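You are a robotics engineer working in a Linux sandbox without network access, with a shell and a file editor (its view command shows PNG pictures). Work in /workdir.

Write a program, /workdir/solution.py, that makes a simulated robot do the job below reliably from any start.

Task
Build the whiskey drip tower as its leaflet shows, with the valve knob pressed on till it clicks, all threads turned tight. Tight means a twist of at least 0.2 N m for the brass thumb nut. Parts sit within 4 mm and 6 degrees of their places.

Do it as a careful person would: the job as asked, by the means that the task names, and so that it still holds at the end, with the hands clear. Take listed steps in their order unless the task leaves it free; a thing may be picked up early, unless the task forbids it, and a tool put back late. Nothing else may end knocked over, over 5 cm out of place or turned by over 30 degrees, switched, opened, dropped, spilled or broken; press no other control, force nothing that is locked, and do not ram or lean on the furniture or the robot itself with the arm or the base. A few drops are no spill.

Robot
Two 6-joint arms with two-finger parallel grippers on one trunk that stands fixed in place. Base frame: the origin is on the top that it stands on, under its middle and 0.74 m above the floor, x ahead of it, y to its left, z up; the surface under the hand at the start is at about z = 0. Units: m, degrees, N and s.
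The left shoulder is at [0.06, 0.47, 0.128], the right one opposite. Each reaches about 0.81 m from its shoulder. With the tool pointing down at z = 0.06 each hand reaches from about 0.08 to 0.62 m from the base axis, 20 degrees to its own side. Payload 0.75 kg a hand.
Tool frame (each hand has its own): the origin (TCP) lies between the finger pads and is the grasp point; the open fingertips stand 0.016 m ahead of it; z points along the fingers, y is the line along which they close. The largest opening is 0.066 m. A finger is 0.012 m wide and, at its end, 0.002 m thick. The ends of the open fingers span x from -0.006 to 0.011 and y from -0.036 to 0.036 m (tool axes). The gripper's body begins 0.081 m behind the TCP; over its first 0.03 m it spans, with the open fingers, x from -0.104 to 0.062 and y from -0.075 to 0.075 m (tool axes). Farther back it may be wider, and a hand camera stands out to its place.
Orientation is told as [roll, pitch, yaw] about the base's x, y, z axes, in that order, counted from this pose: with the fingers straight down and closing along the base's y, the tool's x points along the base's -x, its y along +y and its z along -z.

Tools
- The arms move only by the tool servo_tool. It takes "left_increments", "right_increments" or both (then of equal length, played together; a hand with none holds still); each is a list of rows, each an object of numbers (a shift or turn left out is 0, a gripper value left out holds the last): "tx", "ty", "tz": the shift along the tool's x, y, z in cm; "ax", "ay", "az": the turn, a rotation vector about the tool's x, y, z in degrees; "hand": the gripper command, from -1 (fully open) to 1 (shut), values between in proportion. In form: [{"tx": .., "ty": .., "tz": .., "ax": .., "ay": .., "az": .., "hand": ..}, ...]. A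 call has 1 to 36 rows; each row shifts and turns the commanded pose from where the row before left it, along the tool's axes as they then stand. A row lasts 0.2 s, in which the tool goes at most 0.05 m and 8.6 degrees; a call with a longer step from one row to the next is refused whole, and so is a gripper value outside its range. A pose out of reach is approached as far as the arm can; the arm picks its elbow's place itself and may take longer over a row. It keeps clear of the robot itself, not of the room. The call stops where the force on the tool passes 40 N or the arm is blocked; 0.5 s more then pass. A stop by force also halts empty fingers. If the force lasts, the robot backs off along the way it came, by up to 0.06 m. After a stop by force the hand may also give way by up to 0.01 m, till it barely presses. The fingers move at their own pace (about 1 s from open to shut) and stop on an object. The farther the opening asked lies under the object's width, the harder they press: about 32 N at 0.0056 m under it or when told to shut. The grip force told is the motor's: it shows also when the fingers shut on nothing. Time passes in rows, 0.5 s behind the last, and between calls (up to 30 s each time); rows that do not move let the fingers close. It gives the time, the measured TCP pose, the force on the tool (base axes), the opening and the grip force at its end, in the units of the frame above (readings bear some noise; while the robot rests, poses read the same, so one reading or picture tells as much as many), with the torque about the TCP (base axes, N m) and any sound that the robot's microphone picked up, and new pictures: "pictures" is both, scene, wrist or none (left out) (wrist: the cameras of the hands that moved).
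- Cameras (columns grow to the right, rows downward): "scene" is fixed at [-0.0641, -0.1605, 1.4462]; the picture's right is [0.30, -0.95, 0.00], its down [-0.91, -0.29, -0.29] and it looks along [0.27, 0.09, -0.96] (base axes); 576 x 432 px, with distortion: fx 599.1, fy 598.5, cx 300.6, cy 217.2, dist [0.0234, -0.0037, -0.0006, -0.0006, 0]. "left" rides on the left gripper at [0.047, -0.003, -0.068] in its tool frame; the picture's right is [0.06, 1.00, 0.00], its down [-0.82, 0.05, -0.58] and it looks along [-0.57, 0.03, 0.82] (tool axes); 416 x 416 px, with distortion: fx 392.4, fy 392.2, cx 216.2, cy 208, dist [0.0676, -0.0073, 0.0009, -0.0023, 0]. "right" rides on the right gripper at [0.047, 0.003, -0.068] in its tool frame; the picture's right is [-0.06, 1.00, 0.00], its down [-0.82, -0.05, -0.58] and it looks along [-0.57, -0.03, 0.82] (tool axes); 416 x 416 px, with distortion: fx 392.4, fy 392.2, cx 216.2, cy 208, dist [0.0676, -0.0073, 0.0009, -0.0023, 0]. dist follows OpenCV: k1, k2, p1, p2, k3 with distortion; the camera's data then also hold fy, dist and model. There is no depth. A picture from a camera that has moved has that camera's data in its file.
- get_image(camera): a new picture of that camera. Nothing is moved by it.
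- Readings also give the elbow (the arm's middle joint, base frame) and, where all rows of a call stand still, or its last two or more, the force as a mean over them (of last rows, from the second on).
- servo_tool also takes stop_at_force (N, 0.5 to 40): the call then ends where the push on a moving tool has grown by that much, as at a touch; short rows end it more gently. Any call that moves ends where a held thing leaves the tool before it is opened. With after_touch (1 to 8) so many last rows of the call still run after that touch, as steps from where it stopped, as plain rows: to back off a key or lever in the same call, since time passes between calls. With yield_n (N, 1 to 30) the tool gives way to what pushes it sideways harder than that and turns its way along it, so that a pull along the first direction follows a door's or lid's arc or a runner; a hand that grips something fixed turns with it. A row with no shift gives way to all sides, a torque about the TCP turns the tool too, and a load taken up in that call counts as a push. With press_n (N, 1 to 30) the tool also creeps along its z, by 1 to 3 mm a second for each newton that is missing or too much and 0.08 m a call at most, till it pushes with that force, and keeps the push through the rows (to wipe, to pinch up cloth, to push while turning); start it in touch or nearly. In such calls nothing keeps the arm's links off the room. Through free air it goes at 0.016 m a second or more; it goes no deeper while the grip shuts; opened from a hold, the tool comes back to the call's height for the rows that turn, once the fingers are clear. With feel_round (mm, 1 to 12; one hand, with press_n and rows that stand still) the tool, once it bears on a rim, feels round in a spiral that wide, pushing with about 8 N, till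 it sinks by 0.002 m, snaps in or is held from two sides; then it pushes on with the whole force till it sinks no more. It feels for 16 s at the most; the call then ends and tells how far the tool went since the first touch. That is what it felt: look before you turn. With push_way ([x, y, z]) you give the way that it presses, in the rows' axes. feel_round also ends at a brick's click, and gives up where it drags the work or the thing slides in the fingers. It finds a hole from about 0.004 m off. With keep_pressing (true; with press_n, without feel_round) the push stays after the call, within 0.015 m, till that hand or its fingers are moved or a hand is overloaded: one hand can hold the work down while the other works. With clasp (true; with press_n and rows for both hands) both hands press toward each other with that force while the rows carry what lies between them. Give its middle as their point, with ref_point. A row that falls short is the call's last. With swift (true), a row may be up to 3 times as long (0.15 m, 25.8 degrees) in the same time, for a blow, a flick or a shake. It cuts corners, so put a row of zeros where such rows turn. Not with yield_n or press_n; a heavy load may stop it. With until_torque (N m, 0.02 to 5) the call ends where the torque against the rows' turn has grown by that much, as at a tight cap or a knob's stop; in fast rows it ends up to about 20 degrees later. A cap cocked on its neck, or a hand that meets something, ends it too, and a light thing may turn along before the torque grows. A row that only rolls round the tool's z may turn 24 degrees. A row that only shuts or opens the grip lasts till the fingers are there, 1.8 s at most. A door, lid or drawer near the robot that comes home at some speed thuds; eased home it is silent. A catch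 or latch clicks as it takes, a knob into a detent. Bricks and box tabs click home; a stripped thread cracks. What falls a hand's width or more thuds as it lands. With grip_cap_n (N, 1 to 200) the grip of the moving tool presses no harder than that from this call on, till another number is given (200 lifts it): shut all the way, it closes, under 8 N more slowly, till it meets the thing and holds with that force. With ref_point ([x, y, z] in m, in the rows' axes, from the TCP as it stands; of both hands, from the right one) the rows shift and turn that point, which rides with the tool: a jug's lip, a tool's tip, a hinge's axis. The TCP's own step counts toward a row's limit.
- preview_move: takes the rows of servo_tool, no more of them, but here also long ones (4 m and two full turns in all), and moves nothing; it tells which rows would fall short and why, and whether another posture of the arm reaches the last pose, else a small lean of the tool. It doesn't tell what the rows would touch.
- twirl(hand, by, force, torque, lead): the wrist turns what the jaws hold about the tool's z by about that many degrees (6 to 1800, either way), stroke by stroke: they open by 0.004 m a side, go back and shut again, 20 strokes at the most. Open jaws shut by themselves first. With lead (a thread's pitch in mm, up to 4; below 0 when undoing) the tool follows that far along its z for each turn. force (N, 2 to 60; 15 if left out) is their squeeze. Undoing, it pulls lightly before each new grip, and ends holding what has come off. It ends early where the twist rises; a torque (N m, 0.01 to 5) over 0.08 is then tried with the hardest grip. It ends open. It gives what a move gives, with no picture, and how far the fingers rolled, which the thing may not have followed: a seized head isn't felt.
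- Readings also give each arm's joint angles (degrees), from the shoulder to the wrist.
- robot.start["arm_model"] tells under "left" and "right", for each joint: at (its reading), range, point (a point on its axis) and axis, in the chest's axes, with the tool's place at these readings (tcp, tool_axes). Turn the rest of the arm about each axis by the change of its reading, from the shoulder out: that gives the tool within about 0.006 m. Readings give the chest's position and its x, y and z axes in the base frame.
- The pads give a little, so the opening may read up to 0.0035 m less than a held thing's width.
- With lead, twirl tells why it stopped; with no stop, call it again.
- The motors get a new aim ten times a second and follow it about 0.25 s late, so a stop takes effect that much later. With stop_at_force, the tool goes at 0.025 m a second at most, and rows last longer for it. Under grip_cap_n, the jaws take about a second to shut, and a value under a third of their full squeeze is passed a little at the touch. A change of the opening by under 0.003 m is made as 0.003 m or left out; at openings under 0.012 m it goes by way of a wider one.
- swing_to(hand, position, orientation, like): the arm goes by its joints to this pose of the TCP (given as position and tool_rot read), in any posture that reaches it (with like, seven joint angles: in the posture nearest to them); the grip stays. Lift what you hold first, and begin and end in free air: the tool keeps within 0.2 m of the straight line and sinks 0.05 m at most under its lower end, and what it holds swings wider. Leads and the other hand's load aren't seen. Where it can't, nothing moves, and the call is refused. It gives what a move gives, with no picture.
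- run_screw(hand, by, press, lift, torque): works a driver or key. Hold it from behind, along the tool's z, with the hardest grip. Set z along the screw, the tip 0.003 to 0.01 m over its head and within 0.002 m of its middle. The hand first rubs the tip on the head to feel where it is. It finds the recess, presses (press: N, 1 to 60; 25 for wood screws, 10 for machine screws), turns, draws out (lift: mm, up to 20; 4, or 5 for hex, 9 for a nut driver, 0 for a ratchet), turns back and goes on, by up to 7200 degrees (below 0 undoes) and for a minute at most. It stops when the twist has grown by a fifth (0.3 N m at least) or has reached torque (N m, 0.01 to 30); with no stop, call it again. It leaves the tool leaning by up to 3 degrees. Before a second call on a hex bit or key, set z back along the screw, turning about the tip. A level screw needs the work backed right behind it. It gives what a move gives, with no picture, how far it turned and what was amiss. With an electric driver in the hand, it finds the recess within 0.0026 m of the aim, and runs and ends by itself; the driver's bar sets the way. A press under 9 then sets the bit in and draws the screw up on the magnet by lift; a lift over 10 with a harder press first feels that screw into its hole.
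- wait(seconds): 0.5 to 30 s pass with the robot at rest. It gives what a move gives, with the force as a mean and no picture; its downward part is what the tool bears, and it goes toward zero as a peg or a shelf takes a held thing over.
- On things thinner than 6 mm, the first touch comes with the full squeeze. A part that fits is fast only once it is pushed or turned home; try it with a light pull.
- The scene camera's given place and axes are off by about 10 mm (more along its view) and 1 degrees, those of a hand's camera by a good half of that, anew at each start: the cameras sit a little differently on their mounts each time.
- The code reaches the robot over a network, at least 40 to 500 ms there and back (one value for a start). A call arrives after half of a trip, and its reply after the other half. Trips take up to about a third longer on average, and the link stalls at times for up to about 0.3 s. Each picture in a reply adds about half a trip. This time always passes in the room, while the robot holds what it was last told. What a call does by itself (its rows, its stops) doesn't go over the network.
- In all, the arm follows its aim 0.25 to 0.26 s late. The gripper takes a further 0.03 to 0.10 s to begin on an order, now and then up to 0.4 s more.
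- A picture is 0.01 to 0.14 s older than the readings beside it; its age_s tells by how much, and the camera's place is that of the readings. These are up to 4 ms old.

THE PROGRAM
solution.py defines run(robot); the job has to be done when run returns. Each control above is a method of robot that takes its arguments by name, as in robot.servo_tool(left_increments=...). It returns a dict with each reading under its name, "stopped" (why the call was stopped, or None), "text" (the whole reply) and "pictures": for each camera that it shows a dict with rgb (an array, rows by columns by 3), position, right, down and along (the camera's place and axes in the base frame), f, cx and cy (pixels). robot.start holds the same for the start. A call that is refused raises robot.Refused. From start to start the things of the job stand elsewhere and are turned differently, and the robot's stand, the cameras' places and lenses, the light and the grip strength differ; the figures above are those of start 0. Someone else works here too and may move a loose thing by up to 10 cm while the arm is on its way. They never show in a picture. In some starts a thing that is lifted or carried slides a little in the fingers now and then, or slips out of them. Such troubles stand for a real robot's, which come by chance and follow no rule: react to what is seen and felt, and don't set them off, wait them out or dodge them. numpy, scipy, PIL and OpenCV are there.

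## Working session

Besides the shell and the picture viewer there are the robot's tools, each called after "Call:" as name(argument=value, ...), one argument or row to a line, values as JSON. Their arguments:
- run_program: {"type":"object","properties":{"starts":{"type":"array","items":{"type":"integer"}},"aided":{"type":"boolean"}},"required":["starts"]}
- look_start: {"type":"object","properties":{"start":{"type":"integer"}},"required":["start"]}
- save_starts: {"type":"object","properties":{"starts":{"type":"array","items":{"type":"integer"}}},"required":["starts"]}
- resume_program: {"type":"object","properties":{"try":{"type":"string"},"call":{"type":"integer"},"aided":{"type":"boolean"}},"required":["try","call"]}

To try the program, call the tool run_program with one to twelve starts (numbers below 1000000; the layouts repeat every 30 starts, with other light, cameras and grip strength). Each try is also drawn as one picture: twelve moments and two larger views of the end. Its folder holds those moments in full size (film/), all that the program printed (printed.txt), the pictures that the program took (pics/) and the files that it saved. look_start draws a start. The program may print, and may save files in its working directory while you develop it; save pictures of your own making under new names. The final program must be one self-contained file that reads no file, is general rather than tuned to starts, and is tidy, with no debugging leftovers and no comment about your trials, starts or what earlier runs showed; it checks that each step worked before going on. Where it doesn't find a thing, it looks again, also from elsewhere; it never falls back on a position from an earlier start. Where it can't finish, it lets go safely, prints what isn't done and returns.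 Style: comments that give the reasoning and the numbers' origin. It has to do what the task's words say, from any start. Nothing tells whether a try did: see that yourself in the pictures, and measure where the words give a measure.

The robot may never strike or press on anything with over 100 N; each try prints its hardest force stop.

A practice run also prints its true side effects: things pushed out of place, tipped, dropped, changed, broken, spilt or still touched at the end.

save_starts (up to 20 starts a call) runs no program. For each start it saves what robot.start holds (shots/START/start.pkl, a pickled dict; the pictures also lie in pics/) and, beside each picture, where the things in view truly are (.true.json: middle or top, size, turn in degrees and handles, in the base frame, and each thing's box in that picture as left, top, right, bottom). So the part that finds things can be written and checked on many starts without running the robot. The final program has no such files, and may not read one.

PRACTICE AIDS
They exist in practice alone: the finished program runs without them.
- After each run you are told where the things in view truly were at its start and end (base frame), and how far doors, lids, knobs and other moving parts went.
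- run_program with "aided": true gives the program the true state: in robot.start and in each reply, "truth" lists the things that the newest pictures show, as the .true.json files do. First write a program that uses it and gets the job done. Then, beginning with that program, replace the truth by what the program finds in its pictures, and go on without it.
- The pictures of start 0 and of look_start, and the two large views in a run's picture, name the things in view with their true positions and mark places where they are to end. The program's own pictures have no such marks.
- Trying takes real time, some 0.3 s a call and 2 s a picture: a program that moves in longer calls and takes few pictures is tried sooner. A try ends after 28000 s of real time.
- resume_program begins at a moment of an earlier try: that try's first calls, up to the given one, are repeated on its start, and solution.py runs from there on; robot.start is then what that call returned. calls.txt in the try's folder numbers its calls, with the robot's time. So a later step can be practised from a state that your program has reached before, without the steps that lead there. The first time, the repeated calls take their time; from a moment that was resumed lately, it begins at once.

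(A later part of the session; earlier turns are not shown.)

```bash
cd /workdir && cat src/o_turn.py src/p_job.py
```

```text
# ---------------------------------------------------------------- turning the nuts

# The hands cannot point straight down over the nuts, so they lean and swing about the rod instead of rolling.
TURNING = grasps(across(25.6, 14, 8), steepest=57, plays=(11,))
THREAD_START = 7 * MM       # how far over the deck a nut rests before its thread has taken
NEARLY_DOWN = 1.6 * MM      # a nut that is down reads 0.5 to 1 mm over the deck; a turn takes it 1.25 mm
# The task asks for 0.2 N m. Past its seat a nut's twist grows by 0.01 N m a degree, until the pads slip at about 0.3.
# Readings scatter by 0.05, so one at the first value counts for nothing, and one at the second counts in full.
TIGHT = (0.2, 0.3)


def eased(start, end):
    """The angles of a stroke's rows, eased in and out so that the hand does not jerk the tower."""
    share = np.r_[0, np.cumsum([0.4, 0.8] + [1] * int(abs(end - start) / (7 * DEG) - 1.4) + [0.8, 0.4])]
    return start + (end - start) * share / share[-1]


class Turner(Fitter):
    def plan_strokes(self, nut):
        """The arm, the grasp, the first turn and the angle of the longest free stroke about a nut."""
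        best = (-np.inf, None)
        turns = np.arange(len(SPINS))
        deck_top = self.fitted(DECK).pose[2, 3] + DECK.height
        for arm in self.arms:
            tools = tools_at(frame((*nut.pose[:2, 3], deck_top)), NUT, TURNING)
            cost = course_cost(self.room, arm, [tools, raised(tools, THREAD_START + 0.006)],
                               np.array([grasp.opening for grasp in TURNING]), [nut])
            joints = arm.joints_for(tools)
            cost[~(abs(joints - np.roll(joints, 1, 1)).max(-1) < 22 * DEG)] = np.inf
            run_in = course_cost(self.room, arm, [tools @ frame((0, 0, -RUN_IN))], np.full(len(TURNING), OPEN), [nut])
            for count in range(4, 18):
                runs = (turns[:, None] - np.arange(count)) % len(turns)
                worth = math.log(count) - 0.35 * np.maximum(cost[:, runs].max(-1), run_in)
                grasp, first = np.unravel_index(worth.argmax(), worth.shape)
                if worth.max() > best[0]:
                    best = (worth.max(), (arm, TURNING[grasp], SPINS[first], (count - 1) * yaw_of(SPINS[1])))
        if best[1] is None:
            raise NoWay("no hand can turn the nut")
        return best[1]

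    def see_nut(self, arm, nut):
        """Takes a nut's place, and with it the tower's, from a picture; gives how high it stands over the deck."""
        deck, hiding = self.fitted(DECK), self.hiding(nut)
        views = [arm.look()]
        for shift in np.array([(1.5, 1.5, 1.5), (3, 3, 1.5)]) * MM:
            guess = Guess(NUT, nut.pose, shift, DEG, hiding=hiding)
            under = Guess(DECK, deck.pose, shift, (0.2 * DEG, 0.2 * DEG, DEG), hiding=NUT.solids(nut.pose),
                          focus=(nut.middle, 0.06))
            if fit([guess, under], views)[0].shows(0.7):
                break
        gap = carry(inverse(under.pose), guess.pose[:3, 3])[2] - DECK.height
        say('   nut', (guess.pose[:3, 3] - nut.pose[:3, 3]) / MM, 'z %.1f gap %.1f' % (guess.pose[2, 3] / MM, gap / MM), '%.2f %.2f' % (guess.score, under.score)) #D
        shot('nut', fit.views, [guess, under]) #D
        if not guess.shows(0.55):
            raise Trouble("the nut does not show on its rod")
        moved = frame((guess.pose - nut.pose)[:3, 3] * (1, 1, 0))
        for part in self.room.parts:
            if part.fitted:
                part.pose = moved @ part.pose
        nut.pose = frame(guess.pose[:3, 3])
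        return gap

    def tighten(self, nut):
        """Runs a nut down its rod, stroke by stroke, until three readings have shown it tight."""
        nut.pose = frame(nut.pose[:3, 3])
        self.clear_away()
        arm, grasp, first, span = self.plan_strokes(nut)
        say('   strokes', arm.name, grasp.lean, 'span %.0f' % (span / DEG)) #D
        knots = np.r_[0, np.linspace(8 * DEG, span, 5)]

        def tools(angles):
            return nut.pose @ first @ turn_pose(-angles) @ grasp.tool

        def forward(angles, **options):
            rows = np.array([np.interp(angles[1:], knots, column) for column in trims.T]).T
            arm.go_through(tools(angles), rows, **options)

        def back(angle):
            angles = eased(angle, 0)
            arm.go_through(tools(angles), np.linspace(arm.trim, trims[0], len(angles))[1:])
            say('      back', arm.miss(arm.goal) / MM) #D
            trims[0] = arm.better_trim()

        def rehearse(strokes):
            """Strokes with open fingers show how the arm strays along the way, and the twist of its own friction."""
            friction[:] = 0
            for _ in range(strokes):
                for k in range(1, len(knots)):
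                    forward(eased(knots[k - 1], knots[k]))
                    say('      free', arm.miss(arm.goal) / MM, 'twist %.2f' % arm.twist_about(nut.middle)) #D
                    trims[k:] += arm.better_trim() - arm.trim
                    friction[k] += abs(arm.twist_about(nut.middle)) / strokes
                back(span)
            return nut.pose[:2, 3]

        arm.grip(grasp.opening)
        self.room.travel(arm, arm.joints_for(tools(0) @ frame((0, 0, -RUN_IN))))
        self.shaken = True
        self.see_nut(arm, nut)
        arm.arrive(tools(0) @ frame((0, 0, -0.028)), tools(0)[:3, 2])
        arm.go_on(tools(0))
        trims, friction = np.tile(arm.better_trim(), (len(knots), 1)), np.zeros(len(knots))
        rehearsed_at = rehearse(3)
        tight = turned = felt = 0
        resisting = False
        while turned < 9 * 2 * math.pi and felt < 2 * 2 * math.pi:
            gap = self.see_nut(arm, nut)
            if length(arm.miss(tools(0))) > 3 * MM:
                arm.arrive(tools(0), tools(0)[:3, 2], 1.2 * MM)
            if length(nut.pose[:2, 3] - rehearsed_at) > 1.5 * MM:
                # The strokes have begun to drag the tower, so they no longer run true.
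                rehearsed_at = rehearse(2)
            arm.grip(0)
            if not -4.5 * MM < arm.width - grasp.width < 2 * MM:
                raise Trouble("the fingers did not close on the nut")
            if gap > NEARLY_DOWN and tight < 0.2 and not resisting:
                try:
                    forward(eased(0, span), until_torque=1.1 * TIGHT[0])
                    angle = span
                    say('      swing', arm.miss(arm.goal) / MM, 'w %.1f twist %.2f' % (arm.width / MM, arm.twist_about(nut.middle)), arm.force) #D
                except Stopped:
                    angle, resisting = abs(yaw_of(arm.tool @ inverse(tools(0)))), True
            else:
                # Pads that slip walk off the nut and drag the tower, so the last turn is felt out in small steps.
                angle, twist, resisting, began = 0, 0, False, arm.miss(arm.goal)
                while angle < span - 6 * DEG and tight < 3 and length((arm.miss(arm.goal) - began)[:2]) < 2.5 * MM:
                    angles = angle + np.linspace(0, 3 if twist > 0.07 else 6, 3) * DEG
                    angle = angles[-1]
                    forward(angles)
                    twist = arm.twist_about(nut.middle) - np.interp(angle, knots[1:], friction[1:])
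                    tight += np.interp(twist, TIGHT, (0, 1))
                    say('      feel %.0f %.2f w %.1f' % (angle / DEG, twist, arm.width / MM), arm.miss(arm.goal) / MM) #D
                felt += angle
            turned += angle
            arm.grip(grasp.opening)
            if tight >= 3:
                gap = self.see_nut(arm, nut)
                self.withdraw(arm)
                if gap > NEARLY_DOWN:
                    break
                return
            back(angle)
        raise Trouble("the nut does not come down tight")


# ---------------------------------------------------------------- the job

# The leaflet's order. Heights follow from the parts' forms, counted from the table. A rod has two edges: its tip,
# and the end of its thread.
ROD = (250, 229.5)
STEPS = ([Step(FLASK, FOOT, (0, 0), 18, [24])] + [Step(SHORT, FOOT, rod, 18, ROD) for rod in ROD_PLACES]
         + [Step(DECK, FOOT, (0, 0), 106, ROD), Step(JAR, DECK, (0, 0), 92, [92 + COLLAR / MM], clear=114),
            Step(FILTER, JAR, (0, 0), 118, [162]), Step(BASKET, FILTER, (0, 0), 122, [194, 162], clear=196),
            Step(SPREADER, FILTER, (0, 0), 178, [194], clear=196)]
         + [Step(LONG, FOOT, rod, 114, ROD) for rod in ROD_PLACES] + [Step(DECK, FOOT, (0, 0), 222, ROD)]
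         + [Step(NUT, FOOT, rod, 237, [250]) for rod in ROD_PLACES]
         + [Step(TANK, DECK, (0, 0), 208, [208 + COLLAR / MM], clear=230), Step(VALVE, TANK, (0, 0), 223, [232], clear=290),
            Step(LID, TANK, (0, 0), 283, [314, 304, 290]), Step(KNOB, VALVE, (0, 0), 304, [314])])
TRIES = 8           # at one step, before the job is given up
PATIENCE = 8000     # seconds after which a trouble is not tried again; the whole job takes about 3500


class Builder(Turner):
    def __init__(self, robot):
        super().__init__(robot)
        self.secured = set()    # the steps whose nut is tight, or whose knob has clicked
        self.plan = None        # the one that is being carried out
        self.weighed = set()    # (step, part) for which it has been worked out whether the part is in the way

    def is_placed(self, step):
        return step in self.placed and self.placed[step].fitted

    def is_done(self, step):
        return self.is_placed(step) and (step in self.secured or step.shape not in (NUT, KNOB))

    def next_step(self):
        return next((step for step in STEPS if not self.is_done(step)), None)

    def over_tower(self, pose):
        return length((pose[:3, 3] - self.foot.pose[:3, 3])[:2]) < 0.085

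    def set_aside(self, arm):
        """Puts the load down on the handiest free spot that there is a way to; upright, if the grasp allows that."""
        for on_side in (False, True):
            places = self.free_places(arm.load, on_side)
            for place in sorted(places, key=lambda place: self.best_tool(arm, place)[1])[:3]:
                with contextlib.suppress(NoWay):
                    return self.put_down(arm, place) if arm.load else None
        raise NoWay("the load cannot be put down")

    def calm(self, step, keep=False):
        """After a trouble: takes both hands away, and puts down what is still held, unless it is kept for another go."""
        self.link.call("wait", seconds=1)
        self.shaken = True
        for arm in sorted(self.arms, key=lambda arm: arm.load is not None):
            arm.stay()
            if arm.holding and not (arm.load.shape is KNOB and self.link.clicked):
                if self.over_tower(arm.tool @ arm.hold) and self.height_over(arm, self.seat_of(step)) < step.clear + 0.01:
                    self.lift_off(arm, step)
                if keep:
                    continue
                self.set_aside(arm)
            elif arm.load:
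                part, pose = arm.load, arm.tool @ arm.hold
                part.pose = self.seat_of(step) if self.over_tower(pose) else frame(pose[:3, 3] * (1, 1, 0))
                part.astray, arm.load = True, None
                arm.grip(min(OPEN, arm.grasp.width + 0.008))
            elif arm.width < OPEN - 2 * MM and self.link.reading[arm.name + "_grip_force"] > 5:
                arm.grip(min(OPEN, arm.width + 0.01))
            if arm.tool[2, 3] < 0.15 or self.room.gaps(arm, arm.joints) < 0.015:
                self.withdraw(arm)
            self.park(arm)

    def find_caught(self, part, step, views):
        """Looks for a part at all heights of its way onto its seat: upright, or else askew."""
        seat, heights = self.seat_of(step), np.arange(0, step.clear + 0.004, 0.004)
        hiding = self.hiding(part)
        best = max((fit([Guess(part.shape, raised(seat, height), 2.5 * MM, 3 * DEG, hiding=hiding)], views)[0]
                    for height in heights), key=lambda guess: guess.score)
        say('   caught?', (best.pose - seat)[:3, 3] / MM, 'tilt %.1f score %.2f' % (tilt_of(best.pose) / DEG, best.score)) #D
        shot('caught', views, [best]) #D
        if best.shows(0.72) and best.shows(0.6, views):
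            return Part(part.shape, best.pose)
        askew = likeliest(part.shape, tiles_in(views, seat[:3, 3] + heights[:, None] * UP), views,
                          [each for each in self.room.known() if each.shape is part.shape])
        return Part(part.shape, askew[0].pose) if askew and askew[0].score > 0.55 else None

    def recover(self, part, step):
        """Finds a part that has gone astray: on its seat, caught on the way there, or lying about."""
        found, keep_out = None, []
        if part.shape is step.shape and self.over_tower(part.pose):
            arm, seat = self.nearer_arm(part.middle), self.seat_of(step)
            keep_out = [drum(seat, part.shape.radius + 0.01, 0, step.clear + part.shape.height)]
            self.room.unseen = keep_out
            try:
                self.find_tower(arm)
                if self.inspect(step, part, arm):
                    return
                span = step.clear + part.shape.height
                views = self.watch(arm, carry(self.seat_of(step), span / 2 * UP), [part],
                                   (0.3, 0.36) if span > 0.15 else (0.2, 0.26))
                self.park(arm)
            finally:
                self.room.unseen = []
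            found = self.find_caught(part, step, views)
        found = found or self.search(part.shape, part.middle, keep_out)
        self.room.parts.remove(part)
        self.take_in([found])

    def make_room(self, step):
        """Before a deck goes on: a plan to move away a part that it would hem in, if there is one."""
        for part in self.room.parts if step.shape is DECK else ():
            if (part.shape in GRASPS and part.shape is not DECK and not part.fitted and (step, part) not in self.weighed
                    and length((part.middle - self.foot.middle)[:2]) < 0.22):
                self.weighed.add((step, part))
                due = max(i for i, each in enumerate(STEPS) if each.shape is part.shape)
                if plan := self.hemmed_in(part, STEPS[:due]):
                    return plan
        return None

    def decide(self, step):
        """The next move. If there is none, the parts may not lie as was thought."""
        if not self.loose(step.shape):
            self.take_in([self.search(step.shape)])
        self.clear_away()
        with contextlib.suppress(NoWay):
            return self.make_room(step) or self.choose(step)
        for part in self.loose(step.shape):
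            self.study(part)
            if part.astray:
                self.recover(part, step)
        return self.choose(step)

    def advance(self, step):
        """Makes one move toward having a step's part on its seat."""
        for part in [part for part in self.room.parts if part.astray]:
            self.recover(part, step)
        if self.shaken:
            arm = min(self.arms, key=lambda arm: (arm.load is not None, length(arm.tool[:3, 3] - self.foot.middle)))
            self.find_tower(arm)
            self.park(arm)
        if self.is_placed(step):
            return
        if not any(arm.load for arm in self.arms):
            self.plan = plan = self.decide(step)
            say('  plan', plan.part.shape.name.split()[-1], plan.arm.name, 'lean', plan.grasp.lean, 'w', plan.grasp.width / MM, 'cost %.1f' % plan.cost, 'fall', plan.place.fall, 'from', plan.part.pose[:3, 3] / MM, '' if plan.place.final else ('RELAY', plan.place.pose[:3, 3] / MM)) #D
            self.link.clicked = False
            if not self.pick(plan):
                say('  MOVED') #D
                return
            if plan.place.final and self.carry_on(plan.arm, step, plan.place.fall):
                return
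            plan.arm.glide(raised(plan.arm.tool, self.lift_for(plan.part, plan.arm.tool @ plan.arm.hold)))
        if self.plan.place.final:
            self.install(self.plan.arm, step, self.plan.place.fall)
        else:
            self.put_down(self.plan.arm, self.plan.place)

    def attempt(self, step):
        for _ in range(7):
            self.advance(step)
            if self.is_placed(step):
                break
        else:
            raise Trouble("the %s cannot be taken as it has to be" % step.shape.name)
        self.plan = None
        if step.shape is NUT:
            self.tighten(self.placed[step])
        if step.shape is KNOB and not self.link.clicked:
            self.placed.pop(step).fitted = False
            raise Trouble("the knob sits on its stem but has not clicked")
        self.secured.add(step)

    def take_home(self, arm, step, seat, fall):
        """Takes a guided load the rest of its way and lets go; tells whether it did.

        One that jams high up is never let go, since it would perch or fall far. One that jams just over its seat is
        let go, to be taken afresh, since pulling it off could lift what it is wedged on.
        """
        if step.shape in (KNOB, SPREADER):
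            # A push fit takes up to 25 N. Only its click tells that the knob is home.
            self.push(arm, seat, -0.01 if step.shape is KNOB else 0.5 * MM, 32 if step.shape is KNOB else 24)
        elif not self.lower(arm, seat, fall) and self.height_over(arm, seat) > min(step.gates[-1] - 2 * MM, 0.015):
            return False
        part = self.release(arm)
        self.withdraw(arm)
        part.pose, part.astray = seat, True
        if not self.inspect(step, part, arm, seat):
            raise Trouble("the %s is not on its seat" % part.shape.name)
        return True

    def carry_on(self, arm, step, fall):
        """If the part just gripped was caught on the way to its seat, takes it on from there; tells whether it did."""
        pose, seat = arm.load.pose, self.seat_of(step)
        x, y, height = pose[:3, 3] - seat[:3, 3]
        return (math.hypot(x, y) < 5 * MM and -4 * MM < height < step.clear - MM and tilt_of(pose) < 10 * DEG
                and self.take_home(arm, step, frame(pose[:3, 3] - height * UP, turn(2, yaw_of(pose))), fall))

    def install(self, arm, step, fall):
        """Puts the load on its seat."""
        for _ in range(3):
            seat = self.line_up(arm, step, Place(self.seat_of(step), step.clear, fall))
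            if seat is None:
                continue
            if (all(self.pass_gate(arm, seat, gate, guided=gate < step.gates[0]) for gate in step.gates)
                    and self.take_home(arm, step, seat, fall)):
                return
            self.lift_off(arm, step)
        raise Trouble("the %s does not go on" % step.shape.name)

    def build(self):
        """Works at the first step that is not done, until all are or one has failed too often."""
        failures, troubled = dict.fromkeys(STEPS, 0), None
        while step := self.next_step():
            say('STEP', STEPS.index(step), step.shape.name, 't=%.0f' % self.link.reading['t']) #D
            if STEPS.index(step) >= LAST: return #D
            try:
                if troubled:
                    # Every other time the load stays in the hand, since putting it down has risks of its own.
                    self.calm(troubled, keep=troubled is step and failures[step] % 2 == 1)
                    troubled = None
                self.attempt(step)
                self.failed = []
                keep(self, 'done%d' % STEPS.index(step)) #D
            except Trouble as trouble:
                say('  TROUBLE', trouble) #D
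                keep(self, 'trouble') #D
                troubled = troubled or step
                if self.plan and self.plan not in self.failed:
                    self.failed.append(self.plan)
                failures[step] += 1
                if failures[step] == TRIES or self.link.reading["t"] > PATIENCE:
                    raise

    def stand_back(self):
        """Leaves both hands empty and clear, as far as that can still be done."""
        step = self.next_step() or STEPS[-1]
        for _ in range(3):
            with contextlib.suppress(Trouble):
                return self.calm(step)
        # With no way to a free spot, a load is eased down onto whatever is under it.
        for arm in self.arms:
            with contextlib.suppress(Trouble):
                while arm.load:
                    height = arm.tool[2, 3]
                    arm.press(-UP, 3, rows=15)
                    if arm.tool[2, 3] > height - 0.01:
                        self.release(arm)
                self.withdraw(arm)


def run(robot):
    builder = Builder(robot)
    try:
        builder.survey()
        builder.build()
    except Trouble as trouble:
        print("Giving up:", trouble)
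    builder.stand_back()
    left = [step.shape.name for step in STEPS if not builder.is_done(step)]
    print("Not done: " + ", ".join(left) if left else "The drip tower is built.")
```

```bash
cd /workdir && cat src/b_arm.py src/i_fit.py; cat o1.txt o2.txt
```

```text
# ---------------------------------------------------------------- the arms

# Link lengths and joint ranges are those of robot.start["arm_model"], unwound to all joints at zero.
UPPER_ARM = np.array([0.05955, 0.0, 0.3])
FOREARM, HAND = 0.3, 0.1997
FULL_REACH = 0.601      # from shoulder to wrist, with the elbow at the end of the range below
# The ranges keep some degrees off the stops, off the stretched elbow (11 degrees) and off the
# straight wrist, where the robot's own solver could jump to another posture.
JOINT_LOW = np.array([-170, -95, 26, -165, 14, -171]) * DEG
JOINT_HIGH = np.array([170, 66, 172, 165, 122, 171]) * DEG
RUN_UP = np.array([0.6, 1.6, 1.4, 0.9, 1.0, 0.8]) * DEG     # enough to take each joint out of its sticking
STIFFNESS = np.array([290, 290, 310, 90, 115, 25])  # N m per radian: torque read over how far a joint trails
OPEN = 0.066


def deadband(joints):
    """How far each joint's command has to lead before friction lets it follow.

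    Measured by coming to the same posture from both sides. The shoulder's grows with the arm's weight on it.
    """
    elbow_reach = (turn(1, joints[1]) @ UPPER_ARM)[0]
    return np.array([0.14, np.clip(0.52 + 1.75 * elbow_reach, 0.25, 0.92), 0.36, 0.15, 0.2, 0.13]) * DEG


class Arm:
    """One arm: its true kinematics (found by calibration) and its moves in joint space."""

    def __init__(self, link, name):
        self.link, self.name = link, name
        self.side = 1.0 if name == "right" else -1.0
        self.shoulder = np.array([0.06, -0.47 * self.side, 0.128])
        self.offset = np.zeros(6)       # true joint angles less the read ones
        self.base = np.eye(4)           # small error in the place of the whole arm
        self.told_mount = inverse(self.read_pose()) @ told_camera(link.reading["pictures"][name])
        self.mount = self.told_mount    # the camera's true place in the tool's axes
        self.aim = self.joints          # the joints' command, leaving aside what holds up the arm's weight
        # The last pose arrived at, the way each joint came to it, and the trim of the aim that it took.
        self.goal, self.sense, self.trim = self.tool, np.zeros(6), np.zeros(6)
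        self.opening = OPEN             # the room that the fingers take up
        self.load = None                # the part in the hand
        self.hold = np.eye(4)           # its pose in the tool's axes
        self.grasp = None               # and how it was taken

    def chain(self, joints):
        """Elbow, wrist and tool pose of the ideal arm."""
        q = np.moveaxis(np.asarray(joints, float), -1, 0)
        axes = turn(2, self.side * q[0]) @ turn(1, q[1])
        elbow = self.shoulder + axes @ UPPER_ARM
        axes = axes @ turn(1, q[2])
        wrist = elbow + FOREARM * axes[..., 2]
        axes = axes @ turn(2, self.side * q[3]) @ turn(1, q[4]) @ turn(2, self.side * q[5])
        return elbow, wrist, frame(wrist + HAND * axes[..., 2], axes)

    def unchain(self, pose):
        """Joints of the ideal arm for a tool pose, elbow up; NaN where it is out of reach."""
        reach = pose[..., :3, 3] - HAND * pose[..., :3, 2] - self.shoulder
        upper, crook = length(UPPER_ARM), math.atan2(UPPER_ARM[0], UPPER_ARM[2])
        cosine = ((reach ** 2).sum(-1) - upper ** 2 - FOREARM ** 2) / (2 * upper * FOREARM)
        bend = np.arccos(np.where(abs(cosine) <= 1, cosine, np.nan))
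        waist = np.arctan2(reach[..., 1], reach[..., 0])
        lift = (np.arctan2(length(reach[..., :2]), reach[..., 2]) - crook
                - np.arctan2(FOREARM * np.sin(bend), upper + FOREARM * np.cos(bend)))
        rest = np.swapaxes(turn(2, waist) @ turn(1, lift + bend + crook), -1, -2) @ pose[..., :3, :3]
        return np.stack([self.side * waist, lift, bend + crook,
                         self.side * np.arctan2(rest[..., 1, 2], rest[..., 0, 2]),
                         np.arccos(np.clip(rest[..., 2, 2], -1, 1)),
                         self.side * np.arctan2(rest[..., 2, 1], -rest[..., 2, 0])], -1)

    def tool_at(self, joints):
        return self.base @ self.chain(joints + self.offset)[2]

    def joints_for(self, pose):
        return self.unchain(inverse(self.base) @ pose) - self.offset

    @staticmethod
    def in_range(joints, slack=0.0):
        """Whether postures keep to the ranges, with the block on the gripper off the forearm and the wrist off
        the waist's axis, where the waist's angle would be left to chance."""
        _, lift, elbow, _, bend, roll = np.moveaxis(joints, -1, 0)
        outward = turn(1, lift)[..., 0, :] @ UPPER_ARM + FOREARM * np.sin(lift + elbow)
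        return (((joints > JOINT_LOW - slack) & (joints < JOINT_HIGH + slack)).all(-1) & (outward > 0.08 - 0.3 * slack)
                & (bend < 102 * DEG + np.maximum(abs(roll) - 35 * DEG, 0) / 2 + slack))

    def read_pose(self):
        reading = self.link.reading
        angles = Rotation.from_euler("xyz", reading[self.name + "_tool_rot"], degrees=True)
        return frame(reading[self.name + "_position"], angles.as_matrix() @ np.diag([-1.0, 1.0, -1.0]))

    def finer_joints(self, pose):
        """The pose is told more finely than the joint angles, so take them from it where that agrees."""
        told = np.delete(self.link.reading[self.name + "_joint angles"], 2) * DEG
        joints = self.unchain(pose)
        return joints if (abs(joints - told) < 0.5 * DEG).all() else told

    @property
    def joints(self):
        return self.finer_joints(self.read_pose())

    @property
    def tool(self):
        return self.tool_at(self.joints)

    @property
    def width(self):
        return self.link.reading[self.name + "_grip_width"]

    @property
    def holding(self):
        """Whether the fingers stand as they should on the load; the pads give by up to 3.5 mm."""
        return self.load is not None and -4.5 * MM < self.width - self.grasp.width < 2 * MM

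    @property
    def force(self):
        return np.array(self.link.reading[self.name + "_wrist_force"])

    def twist_about(self, point):
        """The torque on the tool about the upright line through a point, friction included."""
        moment = self.link.reading[self.name + "_moment"]
        return (moment + np.cross(self.tool[:3, 3] - point, self.force))[2]

    def play(self, aims, **options):
        """Commands joint aims, one a row, counted on from the last aim."""
        poses, rows = self.chain(np.vstack([self.aim, aims]))[2], []
        for start, end in zip(poses, poses[1:]):
            # A row may go 0.05 m and turn 8.6 degrees.
            pieces = between(start, end, 0.048, 8.4 * DEG)
            for step in inverse(pieces[:-1]) @ pieces[1:]:
                values = np.r_[step[:3, 3] * 100, rotation_vector(step[:3, :3]) / DEG]
                rows.append(dict(zip(("tx", "ty", "tz", "ax", "ay", "az"), map(float, values))))
        for first in range(0, len(rows), 36):
            reading = self.link.call("servo_tool", **{self.name + "_increments": rows[first:first + 36]}, **options)
            if reading["stopped"]:
                self.stay()
                raise Stopped("the %s arm was stopped: %s" % (self.name, reading["stopped"]))
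        self.aim = np.array(aims[-1])
        track(self) #D

    @staticmethod
    def led(path, here, sense):
        """Aims for waypoints, with each joint led by its deadband in the sense (-1 to 1) that it last moved in."""
        aims = []
        for joints in path:
            moving = abs(joints - here) > 0.03 * DEG
            sense = np.where(moving, np.sign(joints - here), sense)
            here = np.where(moving, joints, here)
            aims.append(joints + sense * deadband(joints))
        return np.array(aims)

    def follow(self, path, **options):
        """Goes through joint waypoints. Any lag beyond the deadband is put down to sag and made up for."""
        here = self.joints
        sense = np.clip((self.aim - here) / deadband(here), -1, 1)
        self.aim = here + sense * deadband(here)
        self.play(self.led(path, here, sense), **options)

    def paced(self, corners, step=0.03, swing=6 * DEG):
        """Waypoints along a polyline in joint space, eased in and out so that the arm does not overshoot."""
        corners = np.vstack([self.joints, corners])
        fine = np.vstack([np.linspace(a, b, 2 + int(abs(b - a).max() / DEG))[1:]
                          for a, b in zip(corners, corners[1:])])
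        fine = np.vstack([corners[0], fine])
        poses = self.chain(fine)[2]
        steps = inverse(poses[:-1]) @ poses[1:]
        effort = np.maximum(length(steps[:, :3, 3]) / step, length(rotation_vector(steps[:, :3, :3])) / swing)
        effort = np.r_[0, np.cumsum(np.maximum(effort, abs(np.diff(fine, axis=0)).max(1) / (12 * DEG)) + 1e-9)]
        speeds = np.ones(math.ceil(effort[-1] + 0.9) + (effort[-1] > 1))
        speeds[0] = 0.6
        speeds[-1] = 0.3
        if len(speeds) > 2:
            speeds[-2] = 0.7
        marks = np.cumsum(speeds) / speeds.sum() * effort[-1]
        return np.stack([np.interp(marks, effort, column) for column in fine.T], -1)

    def straight(self, goal):
        """Joint waypoints that keep the tool on the straight way to a pose."""
        return self.joints_for(between(self.tool, goal, 0.01, 3 * DEG)[1:])

    def glide(self, goal, step=0.02, **options):
        """Moves the tool straight to a pose."""
        path = self.straight(goal)
        if not self.in_range(path, 3.5 * DEG).all() or abs(np.diff(np.vstack([self.joints, path]), axis=0)).max() > 1:
            raise NoWay("the %s arm cannot follow a straight way" % self.name)
        self.follow(self.paced(path, step), **options)

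    def miss(self, goal):
        """How far the underside of the load, or else the TCP, is from where it would be with the tool at a pose."""
        point = self.hold[:3, 3] if self.load else np.zeros(3)
        return carry(goal, point) - carry(self.tool, point)

    def arrive(self, goal, way, tolerance=0.7 * MM):
        """Brings the tool to rest at a pose, ready to go on along `way`.

        Friction stops a joint short by an amount that is hard to foresee but, to half a millimetre, the same
        after the same run-up. So the run-up is repeated, with the aim trimmed by the mean of what was missed.
        """
        end, start = self.joints_for(np.array([goal, frame(-0.014 * way) @ goal]))
        if not self.in_range(np.array([start, end]), 3 * DEG).all() or abs(end - self.joints).max() > 40 * DEG:
            raise NoWay("the %s arm cannot get there" % self.name)
        sense = np.where(end > start, 1, -1)
        first = start - sense * np.maximum(RUN_UP - abs(end - start), 0)
        trim = lead = sense * deadband(end)
        ramp = np.vstack([first - 2 * lead, np.linspace(first, end, 7)])
        self.follow(self.paced([first], 0.02))
        for gain in (0.8, 0.55, 0.4, 0.3):
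            self.play(ramp + trim)
            miss = self.miss(goal)
            say('      arrive', miss / MM) #D
            trim = trim + (0.9 if length(miss) > 2.5 * MM else gain) * (end - self.joints)
            if length(miss - way * (miss @ way)) < tolerance and abs(miss @ way) < 3 * tolerance:
                break
        # After a run-up each joint trails its command by just the deadband, which ties the aim to the joints again.
        self.trim = (end + trim - self.aim) / 2 + self.joints - end
        self.aim, self.goal, self.sense = self.joints + lead, goal, sense

    def edge_down(self, goal):
        """Like `arrive`, for a load that is on a rod and cannot be swung about: the run-up is straight up and down."""
        top = raised(goal, 9 * MM)
        for _ in range(4):
            self.go_through(np.vstack([between(self.goal, top, 6 * MM, DEG), between(top, goal, 2 * MM, DEG)[1:]]))
            miss = self.miss(goal)
            say('      edge', miss / MM, 'F', self.force) #D
            if length(miss * (1, 1, 0.3)) < 0.55 * MM:
                break
            self.trim = self.better_trim()

    def go_through(self, poses, trims=None, **options):
        """Goes on from the last arrival, which is about the first of the poses, with its trim or with one for each row."""
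        path = self.joints_for(poses)
        if not self.in_range(path, 4 * DEG).all():
            raise NoWay("the %s arm cannot go on" % self.name)
        aims = self.led(path[1:], path[0], self.sense)
        trims = [self.trim] if trims is None else trims
        self.play(aims + trims, **options)
        self.goal, self.sense, self.trim = poses[-1], np.sign(aims[-1] - path[-1]), trims[-1]

    def go_on(self, goal, step=0.008, **options):
        self.go_through(between(self.goal, goal, step, 5 * DEG), **options)
        say('      go_on', self.miss(goal) / MM, 'F', self.force) #D

    def better_trim(self):
        """The trim that would make up for about half of what the last move has missed its goal by.

        A tool that has stayed high may be bearing on something, so only a little of that miss counts.
        """
        held_up = max(-self.miss(self.goal)[2] - 2 * MM, 0)
        return self.trim + 0.6 * (self.joints_for(raised(self.goal, held_up)) - self.joints)

    def stay(self):
        """Takes the tool's present pose as the last arrival, after the robot has moved it by its own feeling."""
        self.aim, self.goal = self.joints, self.tool
        self.trim = -self.sense * deadband(self.aim)

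    def press(self, way, force, rows=4, **options):
        """Lets the robot creep along `way` until it pushes with a force."""
        before = self.tool #D
        reading = self.link.call("servo_tool", **{self.name + "_increments": [{"tz": 0.0}] * rows}, press_n=force,
                                 push_way=[float(part) for part in way @ self.tool[:3, :3]], **options)
        say('      press', (self.tool[:3, 3] - before[:3, 3]) / MM, 'F', self.force) #D
        self.stay()
        return reading

    def bear_down(self, force, pose):
        """Pushes the load straight down at its middle, from a pose at or next to the tool's own.

        The arm is far stiffer along the hand than across it, so aiming lower would push sideways as much as down.
        Instead each joint is wound up like a spring, by the torque that the force asks of it.
        """
        here = self.joints_for(pose)
        postures = np.vstack([here, here + 1e-4 * np.eye(6)])
        heights = carry(self.tool_at(postures) @ self.hold, [self.load.shape.middle])[:, 0, 2]
        wind = -force * (heights[1:] - heights[0]) / 1e-4 / STIFFNESS
        self.play(np.linspace(self.aim, here + wind + np.clip(3 * wind, -deadband(here), deadband(here)), 6)[1:])

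    def grip(self, opening, **options):
        """Sets the fingers to an opening; 0 shuts them on whatever lies between."""
        hand = float(np.clip(1 - 2 * opening / OPEN, -1, 1))
        self.link.call("servo_tool", **{self.name + "_increments": [{"hand": hand}]}, **options)
        self.opening = self.width

    def look(self):
        picture = self.link.robot.get_image(camera=self.name)["pictures"][self.name]
        joints = self.finer_joints(told_camera(picture) @ inverse(self.told_mount))
        return View(picture, self, joints)


class Link:
    """The robot and its latest readings."""

    def __init__(self, robot):
        self.robot, self.reading = robot, robot.start
        self.clicked = False    # whether a click has been heard since this was last cleared

    def call(self, control, **arguments):
        try:
            self.reading = getattr(self.robot, control)(**arguments)
        except self.robot.Refused as refusal:
            raise Trouble("%s was refused: %s" % (control, refusal))
        note(self.reading) #D
        self.clicked |= bool(re.search("heard.*(snap|click)", self.reading["text"]))
        return self.reading


# ---------------------------------------------------------------- fitting shapes to pictures

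class Guess:
    """A shape about where it is thought to be, for `fit` to improve.

    It may be off by `shift` along `axes` and by `twist` about them (one number or three each). `hiding` are
    solids that may stand before it, and `focus` (a point and a radius) picks out the piece that matters.
    """

    def __init__(self, shape, pose, shift, twist, axes=np.eye(3), hiding=(), focus=None):
        self.shape, self.pose, self.hiding, self.focus = shape, pose, hiding, focus
        self.pivot = shape.middle if focus is None else carry(inverse(pose), focus[0])
        self.firmness = linalg.block_diag(*(axes / np.square(size) @ axes.T for size in (shift, twist)))
        self.score = 0.0    # from 0 to 1, how much of its edges was found
        self.hits = 0.0     # and how many edge points that makes

    def profiles(self, view, reach):
        """For each edge point in a view: the contrast across it out to `reach` pixels, how it moves with the pose,
        and its weight."""
        points, ways, direct = self.shape.edges(carry(inverse(self.pose), view.eye))
        points, ways = carry(self.pose, points), ways @ self.pose[:3, :3].T
        pixels = view.project(points)
        keep = view.shows(points)
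        if self.focus:
            keep &= length(points - self.focus[0]) < self.focus[1]
        if self.hiding and keep.any():
            sight = np.arange(2, 130, 4)[:, None, None] * MM * unit(view.eye - points[keep])
            keep[keep] = (distances(points[keep] + sight, self.hiding) > 0).all(0)
        points, ways, direct, pixels = points[keep], ways[keep], direct[keep], pixels[keep]
        if len(points) < 6:
            return None
        along = unit(view.project(points + MM * ways) - pixels)
        across = along[:, ::-1] * (1, -1)
        slope = ((view.project(points + 1e-4 * np.eye(3)[:, None]) - pixels) * across).sum(-1).T / 1e-4
        slope = np.c_[slope, np.cross(points - carry(self.pose, self.pivot), slope)]
        grid = pixels[:, None] + across[:, None] * np.arange(-reach - 0.5, reach + 1, 0.5)[:, None]
        strip = sum(sample(view.soft, grid + step * along[:, None]) for step in (-1.5, 0, 1.5)) / 3
        return length(strip[:, 2:] - strip[:, :-2]), slope, np.where(direct, 1.0, 0.4)

    def quality(self, views):
        """A sterner score, which also asks how much the edges stand out from what is next to them. On granite or wood
        grain there is some edge everywhere, but under a fifth of them stand out."""
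        shares = [np.zeros(5)]
        for contrast, _, weight in filter(None, (self.profiles(view, 12) for view in views)):
            peaks = ndimage.maximum_filter1d(contrast, 5, axis=1)
            ratio = peaks[:, peaks.shape[1] // 2] / (np.median(peaks, 1) + 0.2 * EDGE_FLOOR)
            shares.append(np.interp(ratio[weight == 1], (1.3, 2.7), (0, 1)))
        relief = np.concatenate(shares).mean()
        return min((self.score + relief) / 2, 1.4 * relief)

    def shows(self, share, views=None):
        """Whether it has a share of the score of a part that is there, which is about three quarters, and under half
        for glass. Given the views, the sterner score counts."""
        return (self.quality(views) if views else self.score) > share * (0.45 if self.shape.glassy else 0.76)


def best_shifts(contrast, slope, weight, firmness, firsts):
    """Tries whole grids of shifts, three numbers at a time, so that a fit does not settle on the nearest wrong edge."""
    peaks = np.where(contrast >= ndimage.maximum_filter1d(contrast, 5, axis=1), contrast, 0) ** 2
    merit = np.log(0.08 + ndimage.gaussian_filter1d(peaks / (peaks + 4 * EDGE_FLOOR ** 2), 2.4, axis=1)).astype(np.float32)
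    merit[:, [0, -1]] = merit.mean(1, keepdims=True)
    grid = np.array(list(itertools.product(np.linspace(-2.4, 2.4, 11), repeat=3)))
    grid = grid[length(grid) < 2.7]
    step = np.zeros(len(firmness))
    for first in firsts:
        own = slice(first, first + 3)
        tries = grid @ np.linalg.cholesky(np.linalg.inv(firmness[own, own])).T
        rows = np.flatnonzero(slope[:, own].any(1))
        step[own] = 0
        if len(rows) and abs(tries).max() > 0.5 * MM:
            columns = np.round(2 * (slope[rows] @ step + tries @ slope[rows, own].T)).astype(int) + merit.shape[1] // 2
            gain = merit[rows, np.clip(columns, 0, merit.shape[1] - 1)] @ weight[rows]
            step[own] = tries[np.argmax(gain - length(grid) ** 2)]
    return step


def fit(guesses, views, blur=(0, 2.0, 1.2, 0.8), slack=None):
    """Moves shapes until their edges lie on those in the pictures.

    The edges are blurred by each of `blur` in turn (pixels; 0 stands for a search over the whole range).
    `slack` tells for each view how far its camera may be off; what all shapes in a view are off by is then
    put down to the camera, so that their places relative to each other come out right.
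    """
    views = [copy.copy(view.prepared()) for view in views]
    slack = np.full(len(views), 1e-5) if slack is None else np.maximum(slack, 1e-5)
    firmness = linalg.block_diag(*(guess.firmness for guess in guesses), np.diag(np.repeat(slack, 3) ** -2.0))
    moved, first_view = np.zeros(len(firmness)), 6 * len(guesses)
    for width in blur:
        reach = int(2.5 * width + 2) if width else 24
        found = []
        for (i, guess), (j, view) in itertools.product(enumerate(guesses), enumerate(views)):
            profiles = guess.profiles(view, reach)
            if profiles:
                contrast, own, weight = profiles
                slope = np.zeros((len(own), len(moved)))
                slope[:, 6 * i:6 * i + 6] = own
                slope[:, first_view + 3 * j:first_view + 3 * j + 3] = -own[:, :3]
                found.append((contrast, slope, weight, np.full(len(own), i)))
        if not found:
            return guesses
        contrast, slope, weight, owner = (np.concatenate(column) for column in zip(*found))
        offsets = np.arange(-reach, reach + 0.1, 0.5)
        # Each point shares one vote among the edges near it; a flat strip casts next to none.
        votes = contrast ** 2 / ((contrast ** 2).sum(1, keepdims=True) + 2 * EDGE_FLOOR ** 2 * reach ** 0.5)
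        step = np.zeros(len(moved))
        if not width:
            step = best_shifts(contrast, slope, weight, firmness,
                               [*range(first_view, len(moved), 3), *range(0, first_view, 6)] * 2)
        for _ in range(6 if width else 0):
            miss = offsets - (slope @ step)[:, None]
            share = votes * np.exp(-0.5 * (miss / width) ** 2)
            trust = weight / (share.sum(1) + 0.1) / (4 * width ** 2)
            step += 1.5 * np.linalg.solve((slope.T * (trust * share.sum(1))) @ slope + firmness,
                                          slope.T @ (trust * (share * miss).sum(1)) - firmness @ (moved + step))
        moved += step
        for guess, own in zip(guesses, step[:first_view].reshape(-1, 6)):
            pivot = carry(guess.pose, guess.pivot)
            guess.pose = frame(pivot) @ nudge(own) @ frame(-pivot) @ guess.pose
        for view, shift in zip(views, step[first_view:].reshape(-1, 3)):
            view.pose = frame(shift) @ view.pose
    on_edge = np.where(abs(offsets - (slope @ step)[:, None]) <= 1, contrast, 0).max(1)
    sharp = weight * np.clip(on_edge / EDGE_FLOOR - 0.5, 0, 1) * (on_edge / (contrast.max(1) + 1e-6)) ** 2
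    for i, guess in enumerate(guesses):
        guess.hits = float(sharp[owner == i].sum())
        guess.score = guess.hits / float(weight[owner == i].sum() + 10)
    fit.views = views #D
    return guesses
```

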